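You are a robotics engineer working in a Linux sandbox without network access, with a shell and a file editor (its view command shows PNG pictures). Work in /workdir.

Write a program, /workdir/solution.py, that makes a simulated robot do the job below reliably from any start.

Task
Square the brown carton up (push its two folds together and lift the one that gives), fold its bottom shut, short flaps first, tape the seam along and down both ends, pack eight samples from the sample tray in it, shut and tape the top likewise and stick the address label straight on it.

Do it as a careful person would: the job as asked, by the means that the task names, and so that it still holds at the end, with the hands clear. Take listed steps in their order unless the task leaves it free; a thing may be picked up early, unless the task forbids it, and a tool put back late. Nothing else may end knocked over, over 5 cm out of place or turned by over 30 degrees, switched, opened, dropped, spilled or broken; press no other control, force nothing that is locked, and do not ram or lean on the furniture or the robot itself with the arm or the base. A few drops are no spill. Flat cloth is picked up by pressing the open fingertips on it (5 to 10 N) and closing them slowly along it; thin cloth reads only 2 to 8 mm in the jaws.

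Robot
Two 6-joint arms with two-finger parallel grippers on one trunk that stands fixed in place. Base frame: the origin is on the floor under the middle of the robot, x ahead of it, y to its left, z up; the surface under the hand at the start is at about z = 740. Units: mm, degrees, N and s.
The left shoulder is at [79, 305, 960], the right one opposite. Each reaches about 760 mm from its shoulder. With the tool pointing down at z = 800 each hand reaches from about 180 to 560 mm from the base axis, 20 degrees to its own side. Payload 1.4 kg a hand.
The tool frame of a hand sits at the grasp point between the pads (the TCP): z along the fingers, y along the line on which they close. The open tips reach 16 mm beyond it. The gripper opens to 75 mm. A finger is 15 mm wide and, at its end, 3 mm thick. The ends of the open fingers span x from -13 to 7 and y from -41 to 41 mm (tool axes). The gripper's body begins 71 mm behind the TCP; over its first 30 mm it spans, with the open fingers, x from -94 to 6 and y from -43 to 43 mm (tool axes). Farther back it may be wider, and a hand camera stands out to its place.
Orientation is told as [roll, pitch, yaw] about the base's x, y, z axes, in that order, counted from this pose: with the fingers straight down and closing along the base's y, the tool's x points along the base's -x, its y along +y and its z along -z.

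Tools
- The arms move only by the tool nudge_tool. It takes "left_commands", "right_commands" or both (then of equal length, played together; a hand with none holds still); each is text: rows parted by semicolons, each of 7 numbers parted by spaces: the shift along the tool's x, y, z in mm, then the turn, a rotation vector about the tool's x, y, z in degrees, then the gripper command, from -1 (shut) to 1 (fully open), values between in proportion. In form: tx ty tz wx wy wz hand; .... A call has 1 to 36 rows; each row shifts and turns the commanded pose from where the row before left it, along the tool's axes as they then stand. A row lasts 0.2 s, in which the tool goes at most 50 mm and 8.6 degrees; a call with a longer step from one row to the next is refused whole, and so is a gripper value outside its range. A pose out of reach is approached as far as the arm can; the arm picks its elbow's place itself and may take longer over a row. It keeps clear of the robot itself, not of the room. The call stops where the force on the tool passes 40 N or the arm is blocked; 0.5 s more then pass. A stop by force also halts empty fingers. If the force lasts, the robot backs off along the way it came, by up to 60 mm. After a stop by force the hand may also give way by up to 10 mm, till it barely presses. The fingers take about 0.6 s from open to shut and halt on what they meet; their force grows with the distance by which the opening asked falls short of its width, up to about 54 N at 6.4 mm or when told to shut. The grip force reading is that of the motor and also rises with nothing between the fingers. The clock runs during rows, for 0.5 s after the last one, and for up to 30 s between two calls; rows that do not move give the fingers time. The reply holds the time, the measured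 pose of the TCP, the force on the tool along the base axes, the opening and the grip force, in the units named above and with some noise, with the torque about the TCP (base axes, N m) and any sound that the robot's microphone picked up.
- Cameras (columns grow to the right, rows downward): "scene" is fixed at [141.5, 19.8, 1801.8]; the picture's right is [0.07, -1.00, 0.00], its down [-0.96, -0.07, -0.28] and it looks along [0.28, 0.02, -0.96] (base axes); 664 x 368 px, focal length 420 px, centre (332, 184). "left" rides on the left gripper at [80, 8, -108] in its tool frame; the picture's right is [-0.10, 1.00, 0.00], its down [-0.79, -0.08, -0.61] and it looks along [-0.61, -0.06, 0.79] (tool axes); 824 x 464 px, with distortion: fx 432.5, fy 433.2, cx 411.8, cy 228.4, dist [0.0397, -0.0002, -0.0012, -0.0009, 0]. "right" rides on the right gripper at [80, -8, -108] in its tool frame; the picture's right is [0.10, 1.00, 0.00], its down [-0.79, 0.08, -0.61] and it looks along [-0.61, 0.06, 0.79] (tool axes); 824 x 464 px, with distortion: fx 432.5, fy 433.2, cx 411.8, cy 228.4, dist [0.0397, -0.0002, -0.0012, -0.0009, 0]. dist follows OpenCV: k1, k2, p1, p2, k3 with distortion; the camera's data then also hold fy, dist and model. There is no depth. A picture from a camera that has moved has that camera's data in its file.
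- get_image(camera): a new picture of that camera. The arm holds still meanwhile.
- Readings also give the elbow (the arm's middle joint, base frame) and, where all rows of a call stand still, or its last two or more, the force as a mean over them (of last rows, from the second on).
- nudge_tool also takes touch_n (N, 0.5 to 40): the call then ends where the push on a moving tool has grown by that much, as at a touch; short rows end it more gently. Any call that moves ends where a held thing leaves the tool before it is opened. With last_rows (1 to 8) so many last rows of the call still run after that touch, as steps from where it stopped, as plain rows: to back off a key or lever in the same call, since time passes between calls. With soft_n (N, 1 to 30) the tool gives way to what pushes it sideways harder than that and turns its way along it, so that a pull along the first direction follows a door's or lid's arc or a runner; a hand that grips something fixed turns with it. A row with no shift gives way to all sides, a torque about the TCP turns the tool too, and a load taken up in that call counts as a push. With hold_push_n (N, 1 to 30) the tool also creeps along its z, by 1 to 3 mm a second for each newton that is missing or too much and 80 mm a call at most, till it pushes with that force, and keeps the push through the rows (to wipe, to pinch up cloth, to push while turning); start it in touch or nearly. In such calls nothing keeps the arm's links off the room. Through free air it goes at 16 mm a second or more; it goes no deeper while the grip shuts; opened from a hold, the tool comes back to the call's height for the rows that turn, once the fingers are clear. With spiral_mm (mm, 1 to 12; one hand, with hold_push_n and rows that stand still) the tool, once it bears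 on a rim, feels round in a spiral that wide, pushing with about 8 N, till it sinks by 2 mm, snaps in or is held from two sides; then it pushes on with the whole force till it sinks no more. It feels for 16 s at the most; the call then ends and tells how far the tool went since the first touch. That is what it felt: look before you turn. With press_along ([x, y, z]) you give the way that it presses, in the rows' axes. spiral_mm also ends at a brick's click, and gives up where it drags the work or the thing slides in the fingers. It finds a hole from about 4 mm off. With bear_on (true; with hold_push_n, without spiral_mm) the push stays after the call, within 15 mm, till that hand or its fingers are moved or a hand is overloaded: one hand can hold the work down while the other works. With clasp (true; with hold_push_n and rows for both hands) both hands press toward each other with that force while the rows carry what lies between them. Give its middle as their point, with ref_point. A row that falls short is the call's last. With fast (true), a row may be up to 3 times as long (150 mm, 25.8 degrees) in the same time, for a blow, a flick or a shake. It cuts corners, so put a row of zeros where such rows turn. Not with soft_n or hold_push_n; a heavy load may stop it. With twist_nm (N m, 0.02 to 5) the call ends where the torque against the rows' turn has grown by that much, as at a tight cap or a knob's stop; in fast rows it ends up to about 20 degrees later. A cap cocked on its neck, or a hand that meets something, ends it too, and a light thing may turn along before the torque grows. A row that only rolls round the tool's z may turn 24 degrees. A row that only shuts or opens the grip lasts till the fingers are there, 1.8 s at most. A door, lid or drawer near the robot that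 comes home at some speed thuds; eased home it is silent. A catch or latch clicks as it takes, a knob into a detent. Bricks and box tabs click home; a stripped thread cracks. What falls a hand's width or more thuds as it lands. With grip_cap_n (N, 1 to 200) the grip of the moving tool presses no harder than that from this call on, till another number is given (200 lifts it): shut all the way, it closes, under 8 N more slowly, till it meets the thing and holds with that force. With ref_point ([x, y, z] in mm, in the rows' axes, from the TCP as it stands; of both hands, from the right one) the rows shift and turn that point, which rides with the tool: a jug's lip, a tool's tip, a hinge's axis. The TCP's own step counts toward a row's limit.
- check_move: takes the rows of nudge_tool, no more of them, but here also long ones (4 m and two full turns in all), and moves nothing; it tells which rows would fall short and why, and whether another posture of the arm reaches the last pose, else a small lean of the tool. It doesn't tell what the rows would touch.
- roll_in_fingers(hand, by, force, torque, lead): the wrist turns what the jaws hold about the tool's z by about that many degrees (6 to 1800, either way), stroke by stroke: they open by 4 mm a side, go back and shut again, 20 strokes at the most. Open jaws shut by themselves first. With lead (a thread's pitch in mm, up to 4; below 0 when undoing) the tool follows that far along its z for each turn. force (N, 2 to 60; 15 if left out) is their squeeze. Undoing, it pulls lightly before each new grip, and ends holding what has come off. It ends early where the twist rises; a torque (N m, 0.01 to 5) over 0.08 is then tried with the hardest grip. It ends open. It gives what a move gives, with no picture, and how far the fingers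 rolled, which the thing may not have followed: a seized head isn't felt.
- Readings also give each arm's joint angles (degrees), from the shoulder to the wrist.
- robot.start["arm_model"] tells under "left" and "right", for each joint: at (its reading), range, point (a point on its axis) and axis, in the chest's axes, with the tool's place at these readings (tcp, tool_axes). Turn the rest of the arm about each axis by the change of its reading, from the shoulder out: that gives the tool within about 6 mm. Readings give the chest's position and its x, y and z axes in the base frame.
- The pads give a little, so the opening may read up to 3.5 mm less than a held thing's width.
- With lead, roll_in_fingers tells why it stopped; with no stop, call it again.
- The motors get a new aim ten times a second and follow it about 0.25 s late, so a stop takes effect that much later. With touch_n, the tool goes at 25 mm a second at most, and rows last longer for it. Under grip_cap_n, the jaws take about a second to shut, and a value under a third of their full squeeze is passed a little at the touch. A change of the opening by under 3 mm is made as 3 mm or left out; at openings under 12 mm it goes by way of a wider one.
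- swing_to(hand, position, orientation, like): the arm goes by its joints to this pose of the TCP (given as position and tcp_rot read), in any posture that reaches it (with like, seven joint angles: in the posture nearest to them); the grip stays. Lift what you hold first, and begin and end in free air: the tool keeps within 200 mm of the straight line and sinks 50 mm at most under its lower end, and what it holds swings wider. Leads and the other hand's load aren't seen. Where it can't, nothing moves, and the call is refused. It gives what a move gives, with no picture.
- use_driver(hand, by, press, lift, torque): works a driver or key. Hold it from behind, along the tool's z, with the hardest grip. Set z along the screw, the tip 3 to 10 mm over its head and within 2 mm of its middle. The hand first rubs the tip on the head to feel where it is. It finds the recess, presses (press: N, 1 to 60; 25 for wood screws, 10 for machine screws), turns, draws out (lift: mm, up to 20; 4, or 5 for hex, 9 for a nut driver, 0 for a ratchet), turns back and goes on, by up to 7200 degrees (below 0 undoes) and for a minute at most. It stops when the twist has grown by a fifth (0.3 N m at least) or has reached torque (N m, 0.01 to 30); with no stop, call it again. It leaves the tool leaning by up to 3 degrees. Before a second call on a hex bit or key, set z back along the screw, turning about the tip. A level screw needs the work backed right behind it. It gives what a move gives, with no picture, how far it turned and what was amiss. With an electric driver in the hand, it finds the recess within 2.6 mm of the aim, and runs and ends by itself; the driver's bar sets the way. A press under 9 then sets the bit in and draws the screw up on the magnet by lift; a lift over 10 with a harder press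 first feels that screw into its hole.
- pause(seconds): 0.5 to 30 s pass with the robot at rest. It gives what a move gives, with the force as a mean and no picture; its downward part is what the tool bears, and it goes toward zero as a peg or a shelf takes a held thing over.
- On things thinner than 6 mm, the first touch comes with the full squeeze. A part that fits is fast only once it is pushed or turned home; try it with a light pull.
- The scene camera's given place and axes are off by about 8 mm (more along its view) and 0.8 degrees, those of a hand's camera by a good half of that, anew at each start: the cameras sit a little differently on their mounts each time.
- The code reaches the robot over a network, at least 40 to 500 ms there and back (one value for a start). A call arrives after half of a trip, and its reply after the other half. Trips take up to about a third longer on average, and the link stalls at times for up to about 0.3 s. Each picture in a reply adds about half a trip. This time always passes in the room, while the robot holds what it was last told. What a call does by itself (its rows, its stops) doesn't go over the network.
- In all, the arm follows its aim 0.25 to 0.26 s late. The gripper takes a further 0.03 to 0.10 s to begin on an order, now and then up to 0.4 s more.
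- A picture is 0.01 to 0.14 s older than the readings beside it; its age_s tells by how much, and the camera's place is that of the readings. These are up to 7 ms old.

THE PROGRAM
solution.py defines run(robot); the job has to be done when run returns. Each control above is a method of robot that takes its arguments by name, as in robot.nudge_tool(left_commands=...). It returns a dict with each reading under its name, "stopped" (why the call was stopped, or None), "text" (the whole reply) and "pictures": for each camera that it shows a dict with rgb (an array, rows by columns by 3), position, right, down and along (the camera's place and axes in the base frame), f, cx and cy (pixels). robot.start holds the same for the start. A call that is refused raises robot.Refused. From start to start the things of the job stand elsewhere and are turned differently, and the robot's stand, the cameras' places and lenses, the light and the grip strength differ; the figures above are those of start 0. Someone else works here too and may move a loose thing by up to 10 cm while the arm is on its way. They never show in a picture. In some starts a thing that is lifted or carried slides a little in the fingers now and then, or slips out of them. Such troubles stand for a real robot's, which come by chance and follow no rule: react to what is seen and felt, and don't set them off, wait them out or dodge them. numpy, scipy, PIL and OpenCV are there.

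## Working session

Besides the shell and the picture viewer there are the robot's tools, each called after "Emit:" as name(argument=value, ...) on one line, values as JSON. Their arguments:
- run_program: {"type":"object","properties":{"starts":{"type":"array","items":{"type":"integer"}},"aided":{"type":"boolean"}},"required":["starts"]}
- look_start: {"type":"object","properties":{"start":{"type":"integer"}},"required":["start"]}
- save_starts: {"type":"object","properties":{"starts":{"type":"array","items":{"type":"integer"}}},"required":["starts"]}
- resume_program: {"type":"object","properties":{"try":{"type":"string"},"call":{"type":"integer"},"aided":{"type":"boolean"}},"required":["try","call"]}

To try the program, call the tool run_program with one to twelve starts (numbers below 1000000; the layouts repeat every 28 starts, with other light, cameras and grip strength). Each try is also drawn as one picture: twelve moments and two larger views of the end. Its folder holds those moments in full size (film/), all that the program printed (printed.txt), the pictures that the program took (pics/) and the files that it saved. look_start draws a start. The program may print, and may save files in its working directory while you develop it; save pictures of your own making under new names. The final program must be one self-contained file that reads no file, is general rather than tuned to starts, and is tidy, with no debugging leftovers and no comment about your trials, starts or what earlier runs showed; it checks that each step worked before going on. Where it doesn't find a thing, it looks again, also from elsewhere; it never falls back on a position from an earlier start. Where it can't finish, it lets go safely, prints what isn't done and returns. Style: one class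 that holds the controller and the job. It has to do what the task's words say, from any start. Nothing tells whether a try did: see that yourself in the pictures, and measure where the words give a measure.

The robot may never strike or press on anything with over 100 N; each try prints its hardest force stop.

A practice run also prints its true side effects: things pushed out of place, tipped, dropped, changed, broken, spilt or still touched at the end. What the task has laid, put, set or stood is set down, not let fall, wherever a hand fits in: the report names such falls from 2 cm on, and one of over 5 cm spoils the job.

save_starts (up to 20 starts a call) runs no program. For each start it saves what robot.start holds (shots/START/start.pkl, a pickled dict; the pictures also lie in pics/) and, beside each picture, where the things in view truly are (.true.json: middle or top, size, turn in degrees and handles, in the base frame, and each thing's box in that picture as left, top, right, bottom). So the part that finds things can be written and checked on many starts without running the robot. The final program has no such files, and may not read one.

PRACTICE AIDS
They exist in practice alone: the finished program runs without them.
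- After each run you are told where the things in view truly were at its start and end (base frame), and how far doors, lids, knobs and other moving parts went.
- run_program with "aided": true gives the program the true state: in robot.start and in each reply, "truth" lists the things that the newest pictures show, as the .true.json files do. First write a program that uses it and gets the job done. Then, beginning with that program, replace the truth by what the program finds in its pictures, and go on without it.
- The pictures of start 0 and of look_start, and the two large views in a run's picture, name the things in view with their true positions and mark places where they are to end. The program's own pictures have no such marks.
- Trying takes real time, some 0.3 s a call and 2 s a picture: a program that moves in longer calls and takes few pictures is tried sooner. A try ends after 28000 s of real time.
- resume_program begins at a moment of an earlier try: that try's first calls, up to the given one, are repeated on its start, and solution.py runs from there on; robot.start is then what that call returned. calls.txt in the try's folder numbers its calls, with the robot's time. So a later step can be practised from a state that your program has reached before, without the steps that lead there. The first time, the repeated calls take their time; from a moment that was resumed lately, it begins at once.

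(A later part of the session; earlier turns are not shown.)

```bash
cd /workdir && cat src/f_square.py src/g_shut.py src/h_tape.py
```

```text
    # Squaring and turning the carton

    def corridor(self, x):
        """The right and left bounds of the free table between the trays, for a carton at this x."""
        return [SIDE[hand] * np.min(SIDE[hand] * rim[:, 1] + 2 * np.maximum(abs(rim[:, 0] - x) - 135, 0))
                for hand, rim in sorted(self.trays.items(), reverse=True)]

    def spot_near(self, x, y, room=145):
        """A place for the carton's middle, with so much room to either tray."""
        right, left = self.corridor(x)
        return vec(x, np.clip(y, right + room, left - room), self.carton.middle[2])

    def line_up(self):
        """Slide the flat carton to where both hands have room at its folds."""
        def room(middle):
            (right, left), folds = self.corridor(middle[0]), {hand: middle[:2] + (0, 185 * SIDE[hand]) for hand in HANDS}
            return min(left - middle[1] - 158, middle[1] - right - 158, norm(roll - folds['right']) - 78, 42,
                       *[norm(self.trays[hand] - folds[hand]).min() for hand in HANDS]) - abs(middle - 450 * X).sum() / 20
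        roll = gun_shape(*self.thing('gun'))[1].mean(0)[:2]
        spot = max(block(range(410, 491, 10), range(-150, 131, 2), (TABLE,)), key=room)
        for _ in range(4):
            self.find_carton()
            start, turn = self.carton.middle, self.carton.heading + 90
            if abs(turn) < 3 and norm((start - spot)[:2] * (0.5, 1)) < 9:
                return

            def under(hand, t):
                offset = vec(np.clip((430 - start[0]) / 2, -42, 48), 110 * SIDE[hand], 0)
                return (start + t * (spot - start) + rz(turn * (1 - t)) @ offset) * (1, 1, 0)

            def drag(hand, t, height, force=0, pull=0):
                way = under(hand, t + 0.1) - under(hand, t)
                return pose(under(hand, t) + (TABLE + height) * Z, rz(turn * (1 - t)) @ ry(-12) @ DOWN, 30,
                            vec(3, 0, 16), pull * way / max(norm(way), 0.5) - force * Z)
            self.travel(**{hand: drag(hand, 0, 40) for hand in HANDS})
            self.both(drag, [(0, 10), (0, 10, 7), *[(t, 10, 7, 3) for t in shares(5)], (1, 15), (1, 40)], step=8)
        raise RuntimeError('the flat carton does not slide into place')

    def squeeze(self, raised):
        """Push the folds together, lift the right one, and hold it past square till the creases have set."""
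        M, side, start = rz(self.carton.heading + 90), SIDE.get, self.carton.corner
        fold = self.carton.middle * vec(1, 1, 0) + M @ vec(-10, LONG + WIDE * cos(start), TABLE)
        floor = dict.fromkeys(HANDS, 0 if start < 10 else 2)

        def tip(hand, y, z, lean=20, force=NONE):
            return pose(fold + M @ vec(0, y, z + floor[hand]), M @ rx(-side(hand) * lean) @ DOWN, 0,
                        vec(-2, -3 * side(hand), 16), M @ force)

        def beside(hand, z, force=0):
            return tip(hand, side(hand) * (LONG + WIDE + 9) - LONG - WIDE, z, 16 + 4 * side(hand), -force * Z)

        def pushing(hand, corner, force, slide=0, gap=0):
            if hand == 'left':
                return tip(hand, max(gap, 0) - slide, 2 + max(gap, 0), 20 + corner / 10, -force * Y)
            notch = vec(0, -2 * LONG - (2 * WIDE + gap) * cos(corner), (2 * WIDE + gap) * sin(corner))
            return tip(hand, notch[1] - slide, notch[2] + BOARD + raised, np.interp(corner, (70, 110), (20, 10)),
                       -force * unit(notch))
        if start < 10:
            self.travel(**{hand: beside(hand, 30) for hand in HANDS})
            self.both(beside, [(0,), (-1, 6)], step=6)
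            floor = {hand: self.where(hand, self.goal[hand].at)[0][2] - TABLE for hand in HANDS}
            self.move(left=beside('left', 3), right=beside('right', 8.5 + raised))
            self.both(pushing, [(2, 2), (3.2, 10)], step=4)
        else:
            self.travel(left=pushing('left', start, 0, 0, 15), right=pushing('right', start, 0, 20, 15))
            self.both(pushing, [(start, 0), (start, 4)], step=4)
        for station in ((5, 20), (10, 20), (20, 15), (35, 12)):
            if station[0] > start:
                expect(self.clasps(), 'a finger slid off its fold')
                self.both(pushing, [station], step=8)
        right, left = self.corridor(fold[0])
        slide = np.clip(fold[1] - LONG - (left + right) / 2, 20, 70) * (start < 10)
        self.carton = altered(self.carton, middle=fold + M @ vec(10, -LONG - slide - 5, 0), corner=86)
        rest = [(50, 10, slide / 3), (65, 8, slide * 2 / 3), (80, 7, slide), (90, 6, slide), (100, 4, slide, -2)]
        self.both(pushing, [station for station in rest if station[0] > start], step=8)
        self.move(left=[tip('left', 15 - slide, 20, 30), tip('left', 40 - slide, 190, 30), tip('left', 190, 190, 0)])
        self.move(right=[pushing('right', corner, 0, slide, -2) for corner in (110, 120, 128, 134, 139)], step=8)
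        self.wait(25)
        self.move(right=[pushing('right', corner, 0, slide, 4) for corner in range(130, 60, -10)], step=6)
        self.move(right=shifted(self.goal['right'], 40 * Z))

    def clasps(self):
        """Whether something between the hands bears their push."""
        felt = self.reply['left_force'][1] - self.reply['right_force'][1]
        return felt > 0.45 * (self.goal['right'].force - self.goal['left'].force)[1]

    def square_up(self):
        if self.carton.corner < 10:
            self.line_up()
        if self.carton.corner < 82:
            self.squeeze(-0.8 - 2 * sin(120 * self.tries))
            self.find_carton()
        expect(abs(self.carton.corner - 90) < 10 + 5 * self.tries, 'the carton does not stay square')

    def tip_over(self, hold, **then):
        """Clasp the carton between both hands and tip it a quarter turn away from the robot."""
        before = self.carton
        if before.on == then['on']:
            return
        start, turn, spot = before.middle, wrap(before.heading, 90), self.spot_near(hold.x, 0)
        corners = (np.vstack(carton_shape(before)) - start) @ rz(turn)

        def middle(t, above=0):
            point = (1 - t) * (start + hold.point) + t * (spot + ry(90) @ hold.point) - ry(90 * t) @ hold.point
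            return vec(*point[:2], TABLE + above - np.min(corners @ ry(90 * t)[2]))

        def clasp(hand, t, above, gap=0, force=hold.force):
            M = rz(turn * (1 - t)) @ ry(90 * t)
            return pose(middle(t, above) + M @ ((hold.point + gap * Y) * (1, SIDE[hand], 1)),
                        M @ ry(-66) @ inward(hand, hold.lean), hold.grip, hold.at, -SIDE[hand] * force * M @ Y)
        self.travel(**{hand: clasp(hand, 0, 25, 42, 0) for hand in HANDS})
        self.both(clasp, [(0, 0, 12, 0), (0, 0, 0, 0), (0, 0)], step=10)
        self.carton = altered(before, middle=middle(1), **then)
        t, above = 0, 0
        for leg in np.array_split(np.linspace(0, 1, 16), 5):
            if not self.clasps():
                break
            t, above = leg[-1], 10
            self.both(clasp, [(share, above) for share in leg], step=15)
        else:
            above = -2
            self.both(clasp, [(t, above)], step=4)
        self.both(clasp, [(t, above, 0, 0), (t, above + 2, 8, 0), (t, above + 35, 42, 0)], step=8)
        self.find_carton()
        expect(self.carton.on == then['on'], 'the carton did not tip over')

    # Folding the flaps

    def on_carton(self, along, across, up):
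        """A point counted from the middle of the seam, at the height of the long flaps' creases."""
        return self.carton.middle + rz(self.carton.heading) @ vec(along, across, TALL + up)

    def fold_short_flaps(self, deepest):
        """Bend both short flaps well past level till their creases have set, as they will spring back."""
        def push(hand, angle):
            point = self.on_carton(SIDE[hand] * (LONG - 52 * sin(angle) + 4 * cos(angle)), 0,
                                   52 * cos(angle) + 4 * sin(angle) - BOARD)
            lean = np.interp(angle, (110, 140, 175), (38, 25, 3))
            return pose(point, rz(self.carton.heading - 90) @ ry(-5) @ inward(hand, lean), 0, vec(-3, 0, 16))
        self.travel(**{hand: shifted(push(hand, -30), back=25) for hand in HANDS})
        self.carton = altered(self.carton, upper=self.carton.upper * (1, 0, 1, 0) + (0, 85, 0, 85))
        self.both(push, np.linspace([-30], [deepest], 20))
        self.wait(25)
        self.both(push, np.linspace([deepest], [30], 14))
        self.find_carton()
        expect(min(self.carton.upper[1::2]) > 55, 'a short flap does not stay folded')

    @contextmanager
    def pinching(self, hold):
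        """Hold a long flap in the right hand for a while, then look what has become of the carton."""
        goal = on_flap(self.carton, hold, 37)
        self.travel(left=self.posture('left', HOME), right=shifted(goal, back=65))
        try:
            self.move(step=12, right=goal)
            expect(1 < self.jaws('right', 0, 30) < 7, 'the fingers missed the flap')
            yield partial(self.lead, hold)
        finally:
            self.let_go('right', 19, 60)
        self.find_carton()

    def lead(self, hold, angle=None, down=-1.5, **changes):
        """Bend the pinched flap to an angle, or slide the carton by it to another middle and heading."""
        start = self.carton
        end = self.carton = altered(start, upper=start.upper.copy(), **changes)
        if angle is not None:
            end.upper[1 + hold.side] = angle
        ways = {name: vars(end)[name] - vars(start)[name] for name in ('middle', 'heading', 'upper')}
        states = [altered(start, **{name: vars(start)[name] + t * way for name, way in ways.items()})
                  for t in shares(max(abs(ways['heading']), *abs(ways['upper'])) / 3.5)]
        self.move(step=8, right=[on_flap(state, hold, 0, down) for state in states])
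        expect(self.opening('right') > 1, 'the flap slipped out of the fingers')

    def bring(self, hold, middle, heading, within=9):
        """Slide the carton by a flap to a place and heading, unless it is there."""
        for slack in within * vec(1, 1.4, 1.8, 2.5):
            if norm((middle - self.carton.middle)[:2]) < slack and abs(heading - self.carton.heading) < slack / 3:
                return
            with self.pinching(hold) as lead:
                lead(middle=middle, heading=heading)
        raise RuntimeError('the carton does not slide into place')

    def crease(self, lead):
        """Hold a long flap bent till its crease has set, and ease it back to where it will rest."""
        lead(78, 3)
        self.wait(20)
        lead(43, 0)

    def fold_right_flap(self):
        """Fold the first long flap, while the left hand holds the short ones down out of its way."""
        def hold_down(along, up):
            return pose(self.on_carton(along, 22, up), rz(self.carton.heading) @ ry(45) @ DOWN, 0)
        if self.carton.upper[0] < 28:
            with self.pinching(RIGHT_FLAP) as lead:
                lead(0, middle=self.spot_near(440, -35), heading=70)
                self.travel(left=hold_down(0, 110))
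                self.move(step=10, left=[hold_down(-52, 50), hold_down(-52, -8)])
                lead(48, 3)
                self.move(step=15, left=[hold_down(-30, 15), hold_down(20, 110)])
                self.park('left')
                lead(heading=25, down=0)
                self.crease(lead)
                lead(middle=self.spot_near(480, -35), heading=62)
        expect(self.carton.upper[0] > 28, 'a long flap does not stay folded')

    def fold_left_flap(self):
        if self.carton.upper[2] < 28:
            self.bring(BENT_FLAP, self.spot_near(480, -35), 62, 18)
            with self.pinching(LEFT_FLAP) as lead:
                self.crease(lead)
        expect(self.carton.upper[2] > 28, 'a long flap does not stay folded')

    # Taping

    def take_gun(self):
        """Take the gun where it lies now; it will go back to where it lay at first."""
        def at_handle(x, y, heading):
            return pose(vec(x, y, GUN_HEIGHT - 1) + rz(heading) @ HANDLE, rz(heading) @ GUN_GRIP, 60, NONE)
        gun, points = self.thing('gun'), block(range(-150, 151, 50), (-62, 62), (-29, 29))
        self.take('right', Record(
            name='gun', place=gun, home=at_handle(*gun), width=21, squeeze=200, lift=200, weight=4.6,
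            middle=(vec(10, 0, -6) - HANDLE) @ GUN_GRIP, points=(points - HANDLE) @ GUN_GRIP))
        self.load['right'].home, self.things['gun'] = at_handle(*self.gun_place), [self.gun_place]

    def roller(self, along, up, tilt, push=0, press=0):
        """A goal for the gun's roller, with the handle raised by `tilt` toward the near end."""
        M = rz(self.carton.heading)
        return pose(self.on_carton(along, -4, BOARD + up), M @ ry(tilt) @ rx(90) @ GUN_GRIP, 0,
                    (ROLLER - HANDLE) @ GUN_GRIP, M @ vec(push, 0, -press))

    def roll(self, *stations):
        self.move(step=5, turn=2, right=[self.roller(*station) for station in stations])
        self.check_hold('right')

    def press(self, along, across, force):
        """Press on the shut carton with the left fingertips."""
        goal = pose(self.on_carton(along, across, BOARD), rz(self.carton.heading) @ ry(-5) @ inward('left', 30), 0,
                    vec(5, 0, 16))
        self.travel(left=shifted(goal, 30 * Z))
        self.move(step=8, left=[goal, altered(goal, force=-force * Z)])

    def hold_shut(self):
        """Press both long flaps down with the open left fingers."""
        force = 19 if self.carton.upper[0] < 65 else 11

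        def at(angle):
            return pose(self.on_carton(-70, 0, 56 * cos(angle) + 2), rz(self.carton.heading - 26) @ ry(-45) @ DOWN,
                        min(75, 2.2 * (WIDE - 54 * sin(angle))), vec(5, 0, 16),
                        -np.interp(angle, (42, 90), (0, force)) * Z)
        self.travel(left=shifted(at(0), vec(-70, 110, 30)))
        self.move(left=shifted(at(0), 20 * Z))
        self.move(step=6, left=[at(angle) for angle in range(30, 91, 5)])
        self.carton = altered(self.carton, upper=np.full(4, 90.0))

    def roll_tape(self):
        """Roll up the far end, along the seam and down the near end, and tilt the blade into the tape there."""
        self.heard = ''
        self.roll((150, 30, 64), (142, -50, 74), (126, -54, 77), (126, -54, 77, -7), (125, -40, 76, -7, -1),
                  (125, -25, 72, -7, -1), (125, -8, 68, -6, -1))
        expect('rip' in self.heard or self.tries, 'the tape does not take on the far end')
        self.roll((124, 0, 66, -4), (119, 11, 64, -2, 1), (108, 13, 62, -1, 2), (92, 12, 60, -1, 6), (72, 12, 60, -1, 10))
        if (self.lag('right') @ rz(self.carton.heading))[0] > 15:
            self.roll((100, 12, 60), (95, 25, 60, -1), (85, 12, 60, -1, 4), (72, 12, 60, -1, 10))
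        self.lift_off('left')
        self.move(left=shifted(self.goal['left'], vec(-40, 170, 30)))
        self.roll((20, 12, 58, -1, 10), (-40, 12, 52, -1, 10), (-95, 12, 48, -1, 10))
        self.press(40, 42, 14)
        self.heard = ''
        self.roll((-106, 12, 45, -1, 7), (-110, 12, 44, -1))
        for down in (15, 21, 28):
            self.roll((-135, 14, 42, -1), (-135, -down, 40), (-123, -down, 38), (-123, -down - 1, 38, 4),
                      (-124, -36, 38, 6, 1))
            if self.lag('right')[2] < 20:
                break
        self.roll((-125, -52, 38, 7, 1))
        snaps = self.heard.count('snap')
        for tilt in range(44, 61, 4):
            self.roll((-125, -52, tilt, 6, 1))
            if self.heard.count('snap') > snaps:
                break
        self.move(step=10, right=[self.roller(-165, -45, tilt), self.roller(-165, 50, 45)])
        expect('snap' in self.heard or self.tries, 'the tape does not part at the blade')

    def tape_gaps(self):
        """How many stretches of the seam and of the two ends show no tape."""
        views, M = self.find_carton(), rz(self.carton.heading)
        self.travel(left=self.vantage('left', self.on_carton(LONG, 0, -30), 250, 50, 90))
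        views.append(self.look('left'))
        spots = [(self.on_carton(along, 0, BOARD), Z) for along in np.linspace(-96, 96, 8)]
        spots += [(self.on_carton(end * (LONG + BOARD), 0, -down), end * M[:, 0]) for end in (-1, 1) for down in (9, 27, 46)]
        return sum(tape_depth(views, *spot, M[:, 1]) < 0.02 for spot in spots)

    def tape(self, x):
        """Tape the upper seam, with the carton at this x, where the gun reaches both its ends."""
        middle = self.spot_near(x, -48, 125)
        if self.carton.upper[0] < 65:
            self.bring(BENT_FLAP, middle, outward('right', middle - 147 * rz(18) @ Y))
        elif not self.tape_gaps() and min(self.carton.upper[::2]) > 80:
            return
        self.park('left')
        self.take_gun()
        self.travel(right=self.roller(150, 95, 60))
        self.hold_shut()
        self.roll_tape()
        self.lift_off('left')
        self.park('left')
        self.put_back('right')
        gaps = self.tape_gaps()
        expect(min(self.carton.upper[::2]) > 80, 'the tape does not hold the flaps')
        self.insist(not gaps, 'the tape has a gap')
```

```bash
cd /workdir && cat src/i_pack.py src/y_run.py dev/wrap.py
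```

```text
    # Packing

    def face_left_arm(self, side, turn):
        """Set the carton's length in line with the left arm, or turned from that, by the flap on this side."""
        middle = self.spot_near(375, -15)
        self.bring(altered(MID_FLAP, side=side), middle, outward('left', middle) + turn, 15)

    def at_sample(self, foot, attitude, tilt, grip):
        """A goal for the foot of a sample that is held by its top, with the fingers tilted forward."""
        R = ry(-tilt) @ DOWN
        return pose(foot, attitude @ R, grip, TIP + vec(-3, 0, -30) @ R)

    def strain(self, goal):
        """How far a goal of the left hand lies beyond its joints' ranges or its tray, or too near to anything."""
        q, beyond = solve('left', goal.p, goal.R), goal.p[1] - self.trays['left'][:, 1].max()
        return (max(0, *(LOW + 3 - q), *(q - HIGH + 3)) + crowding(goal) + self.lack('left', goal, TABLE + 14)
                + max(0, *(beyond + np.vstack(hand_bodies(goal.grip)) @ goal.R[1])))

    def ways_up(self):
        """Ways to grip the fallen sample and set it down: best on its foot, else with its cap toward the arm."""
        rim, fallen = self.trays['left'], self.fallen
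        for tilt in np.outer((-1, 1), (40, 50, 58, 66, 74, 90, 110, 130, 140)).flat:
            start = min((pose(fallen.middle, fallen.attitude @ rz(spin) @ ry(tilt) @ DOWN, 68, 8 * Z)
                         for spin in range(0, 360, 10)), key=self.strain)
            effort = self.strain(start)
            for spot, heading, rest in product(0.6 * rim.mean(0) + 0.4 * rim[:4], range(-120, 151, 15),
                                               (-90, -20, 0, 20, 90)):
                middle = vec(*spot, SAMPLE_TOP - 48 + 23 * (cos(rest) + abs(sin(rest))))
                end = pose(middle, rz(heading) @ ry(rest + tilt) @ DOWN, 68, 8 * Z)
                cap = rz(heading - outward('left', middle)) @ ry(rest) @ Z
                yield effort + self.strain(end) + abs(rest) / 9 + 4 * cap[0], start, end

    def stand_up(self):
        _, start, end = min(self.ways_up(), key=lambda way: way[0])
        self.take('left', Record(name='fallen sample', home=start, width=43, squeeze=25, lift=95, weight=0.6,
                                 middle=TIP, points=start.at + block(*[(-25, 25)] * 3)))
        self.load['left'].home = end
        self.put_back('left')
        self.look_around()

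    def take_sample(self, slot):
        """Take a standing sample by its top, with the hand turned to keep clear of the trunk and the other samples."""
        def cramp(goal):
            tips = goal.p + block((0,), (-34, 34), (8,)) @ goal.R.T
            return crowding(goal) + sum(max(0, 36 - norm((tips - other)[:, :2]).min()) for other in others)
        for _ in range(4):
            if self.fallen and not self.things['sample']:
                self.stand_up()
        sample = self.thing('sample', slot.rank)
        self.things['sample'] = [other for other in self.things['sample'] if other is not sample]
        others = self.things['sample'] + ([self.fallen.middle] if self.fallen else [])
        home = min((self.at_sample(vec(*sample[:2], SAMPLE_TOP - 46), rz(outward('left', sample) - turn), slot.tilt, 64)
                    for turn in sorted(range(-70, 71, 10), key=abs)), key=cramp)
        self.take('left', Record(name='sample', place=sample, home=home, width=43, squeeze=25, lift=95, weight=0.6,
                                 middle=TIP, points=home.at + drum(0, 0, 23, (0, 46)) @ home.R))

    def pack(self, slot):
        """Stand a sample in a slot. The hand just fits in the carton, so its tilt sets the place along it."""
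        def at(across, up, tilt=slot.enter, grip=0):
            M, along = rz(wrap(self.carton.heading, 180)), np.interp(tilt, (0, 11, 22, 36, 42), (-3, 21, 42, 64, 75))
            foot = self.carton.middle + M @ vec(along, slot.side * across, up - TALL + BOARD)
            return self.at_sample(foot, M @ rx(6 * slot.side) @ ry(slot.tilt - tilt), slot.tilt, grip)
        self.take_sample(slot)
        self.travel(left=at(22, 208))
        self.check_hold('left')
        self.move(step=10, left=[at(28, 68), at(34, 55), at(34, 9)])
        self.move(step=4, turn=2, left=[at(34, 9, slot.end), at(34, 3, slot.end)])
        self.check_hold('left')
        self.load['left'], self.delivered = None, True
        self.jaws('left', 53)
        self.move(step=10, left=[at(34, 28, slot.end, 53), at(24, 63, slot.tilt, 53), at(22, 178, slot.tilt, 53)])
        self.find_carton()

    def count_samples(self):
        self.travel(right=self.posture('right', HOME), left=self.vantage('left', self.carton.middle, 305, 88, -100))
        caps = [cap for cap in spot([self.look('left')], 'sample', 12, 0.3) if self.packed(cap)]
        self.insist(len(caps) >= 8, 'fewer than eight samples stand in the carton')

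    # Labelling

    def at_label(self, point, heading, tilt, grip=0):
        return pose(point, rz(heading) @ ry(tilt) @ rz(30) @ np.column_stack([Y, Z, X]), grip)

    def take_label(self):
        label = self.thing('label')
        goal = self.at_label(vec(*label[:2], LABEL_HEIGHT) - 43 * rz(label[2]) @ X, label[2], 30, 30)
        self.travel(right=shifted(goal, vec(0, 40, 50)))
        self.move(step=8, right=[shifted(goal, vec(-22, 0, 40)), shifted(goal, -22 * X), goal])
        self.jaws('right', 0, 15)
        self.move(step=5, right=shifted(goal, 100 * Z, grip=0))
        self.load['right'] = Record(name='label', home=None, width=0, weight=0, middle=TIP,
                                    points=TIP + block((0, 100), (-40, 40), (-65,)) @ goal.R)

    def lay_label(self):
        """Lay the label on the right flap, its drooping far end first, and hold that down while the fingers leave."""
        def at(along, up, grip=0):
            return self.at_label(self.on_carton(along, -34, BOARD + up), self.carton.heading, 27, grip)
        if not self.load['right']:
            self.take_label()
        self.travel(right=at(-26, 95))
        self.move(step=5, right=[at(-26, 52), at(-33, 35), at(-40, 20), at(-43, 8)])
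        self.press(40, -25, 12)
        self.load['right'], self.delivered = None, True
        self.move(step=4, right=[at(-43, 11, 11)] * 3 + [at(-103, 17, 11)])
        self.move(right=shifted(at(-110, 50, 11), -120 * Y))
        self.lift_off('left')

    def press_label(self):
        for along in (0, -42):
            self.press(along, -34, 8)
            self.lift_off('left')
        x, y, z = self.on_carton(0, -34, 1)
        label, agreed = fit(self.view_carton(), 'white', partial(label_shape, z=z), vec(x, y, self.carton.heading),
                            vec(15, 15, 8), 40)
        expect(agreed > 0.4 and abs(label[2] - self.carton.heading) < 5, 'the label is not straight on the carton')

    # The job

    def steps(self):
        long_flaps = [self.fold_right_flap, self.fold_left_flap]
        parts = {
            'finding the things': [self.survey],
            'squaring the carton': [self.square_up],
            'folding its bottom': [partial(self.tip_over, ONTO_TOP, on='flaps', heading=90),
                                   partial(self.fold_short_flaps, 150), *long_flaps],
            'taping its bottom': [partial(self.tape, 385)],
            'turning it over': [partial(self.tip_over, ONTO_END, on='end', heading=0),
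                                partial(self.tip_over, ONTO_BOTTOM, on='flaps', heading=0, corner=90,
                                        upper=np.zeros(4), lower=np.full(4, 90.0))],
            'packing the samples': [partial(self.face_left_arm, -1, 0), *[partial(self.pack, slot) for slot in END_SLOTS],
                                    partial(self.face_left_arm, -1, 90), partial(self.face_left_arm, 1, 180),
                                    *[partial(self.pack, slot) for slot in END_SLOTS + MID_SLOTS], self.count_samples],
            'folding its top': [lambda: self.bring(altered(MID_FLAP, side=1), self.spot_near(410, 0), 90, 12),
                                partial(self.fold_short_flaps, 145), *long_flaps],
            'taping its top': [partial(self.tape, 415)],
            'sticking the label on': [self.lay_label, self.press_label]}
        return [(name, step) for name, steps in parts.items() for step in steps]

    def attempt(self, step):
        """Do a step. After a mishap, free the hands, look, and begin anew, unless the step's load is delivered."""
        self.delivered = False
        for self.tries in range(4):
            try:
                if self.tries:
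                    self.back_off()
                if self.tries and self.carton:
                    self.look_around()
                return self.delivered or step()
            except (RuntimeError, self.robot.Refused) as trouble:
                print(f'Mishap: {trouble}')
        raise RuntimeError('a step failed time and again')

    def insist(self, fine, flaw):
        """Begin the step anew for a flaw; tell of one that stays, and go on."""
        expect(fine or self.tries > 1, flaw)
        if not fine:
            self.flaws.append(flaw)

    def work(self):
        steps = self.steps()
        try:
            while steps:
                self.attempt(steps[0][1])
                steps.pop(0)
            print('The carton is packed, taped and labelled', *self.flaws, sep=', but ')
        except Exception as trouble:
            print(f'Stopped, as {trouble}. Not done:', ', '.join(dict(steps)))
        with suppress(Exception):
            self.back_off()


def run(robot):
    Packer(robot).work()


# ---------------- development harness (not in the final file)
import pickle, base64, zlib, traceback, time, sys
np.set_printoptions(precision=1, suppress=True, linewidth=190)
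def I(v): return ','.join('%d' % round(x) for x in np.ravel(v))
def F1(v): return ','.join('%.1f' % x for x in np.ravel(v))
LOG = open('log.txt', 'w')
def say(*a): builtins.print(*a, file=LOG); LOG.flush()
class Spy:
    def __init__(s, robot, n): s.r, s.n, s.start, s.Refused, s.truth, s.data = robot, n, robot.start, robot.Refused, robot.start.get('truth', []), []
    def __getattr__(s, k):
        def f(**kw):
            r = getattr(s.r, k)(**kw); s.n += 1; s.truth = r.get('truth', s.truth)
            fr = [x for x in traceback.extract_stack()[:-1] if x.name not in ('play', 'move', 'travel', '<module>', 'wait', 'look', '<listcomp>', 'g', '<lambda>', 'jaws', 'both')][-1]
            j = s.job; d = dict(n=s.n, call=k, at='%s:%d' % (fr.name, fr.lineno), r={a: b for a, b in r.items() if a != 'pictures'}, cam=kw.get('camera'), hands=[h for h in HANDS if h + '_commands' in kw or kw.get('hand') == h], sent=dict(j.sent), goal={h: vars(g) for h, g in j.goal.items()})
            if k != 'get_image':
                j.reply = r; d['where'] = {h: j.where(h, j.goal[h].at) for h in HANDS}
            s.data.append(d)
            return r
        return f
    def T(s, name): return ([t for t in s.truth if t['name'].endswith(name)] + [None])[0]
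import builtins
def print(*a):
    tb = sys.exc_info()[2]; at = '/'.join(f.name for f in traceback.extract_tb(tb)[1:5] if f.name != 'g') if tb else ''
    say('!!', *a, at); builtins.print(globals().get('STAGE'), '#%d' % SPY.n, *[str(x)[:110] for x in a])
def run(robot):
    state = pickle.loads(zlib.decompress(base64.b64decode(STATE))) if STATE else None
    spy = Spy(robot, state[0] if state else 0)
    if state:
        job = Packer.__new__(Packer); vars(job).update(state[1]); job.robot = spy
    else: job = Packer(spy)
    spy.job = job; states = {}; globals()['SPY'] = spy
    exec(HOOK, globals(), dict(job=job))
    try:
        for k, (name, step) in list(enumerate(job.steps()))[FIRST:LAST + 1]:
            say('== %d %s #%d t%.0f' % (k, getattr(step, 'func', step).__name__, spy.n, job.reply['time'])); globals()['STAGE'] = k; job.attempt(step)
            keep = {a: b for a, b in vars(job).items() if a not in ('robot', 'views', 'scene')}; keep['reply'] = {a: b for a, b in job.reply.items() if a not in ('pictures', 'truth')}
            states[k] = pickle.dumps((spy.n, keep)); pickle.dump(states, open('states.pkl', 'wb'))
        say('== done #%d t%.0f' % (spy.n, job.reply['time'])); print('done')
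    except Exception as e:
        msg = 'FAIL #%d %r %s' % (spy.n, e, [(f.name, f.lineno) for f in traceback.extract_tb(e.__traceback__)][1:6]); print(msg)
        for cam in ('scene',) + HANDS: spy.get_image(camera=cam)
    pickle.dump(spy.data, open('data.pkl', 'wb'))
```

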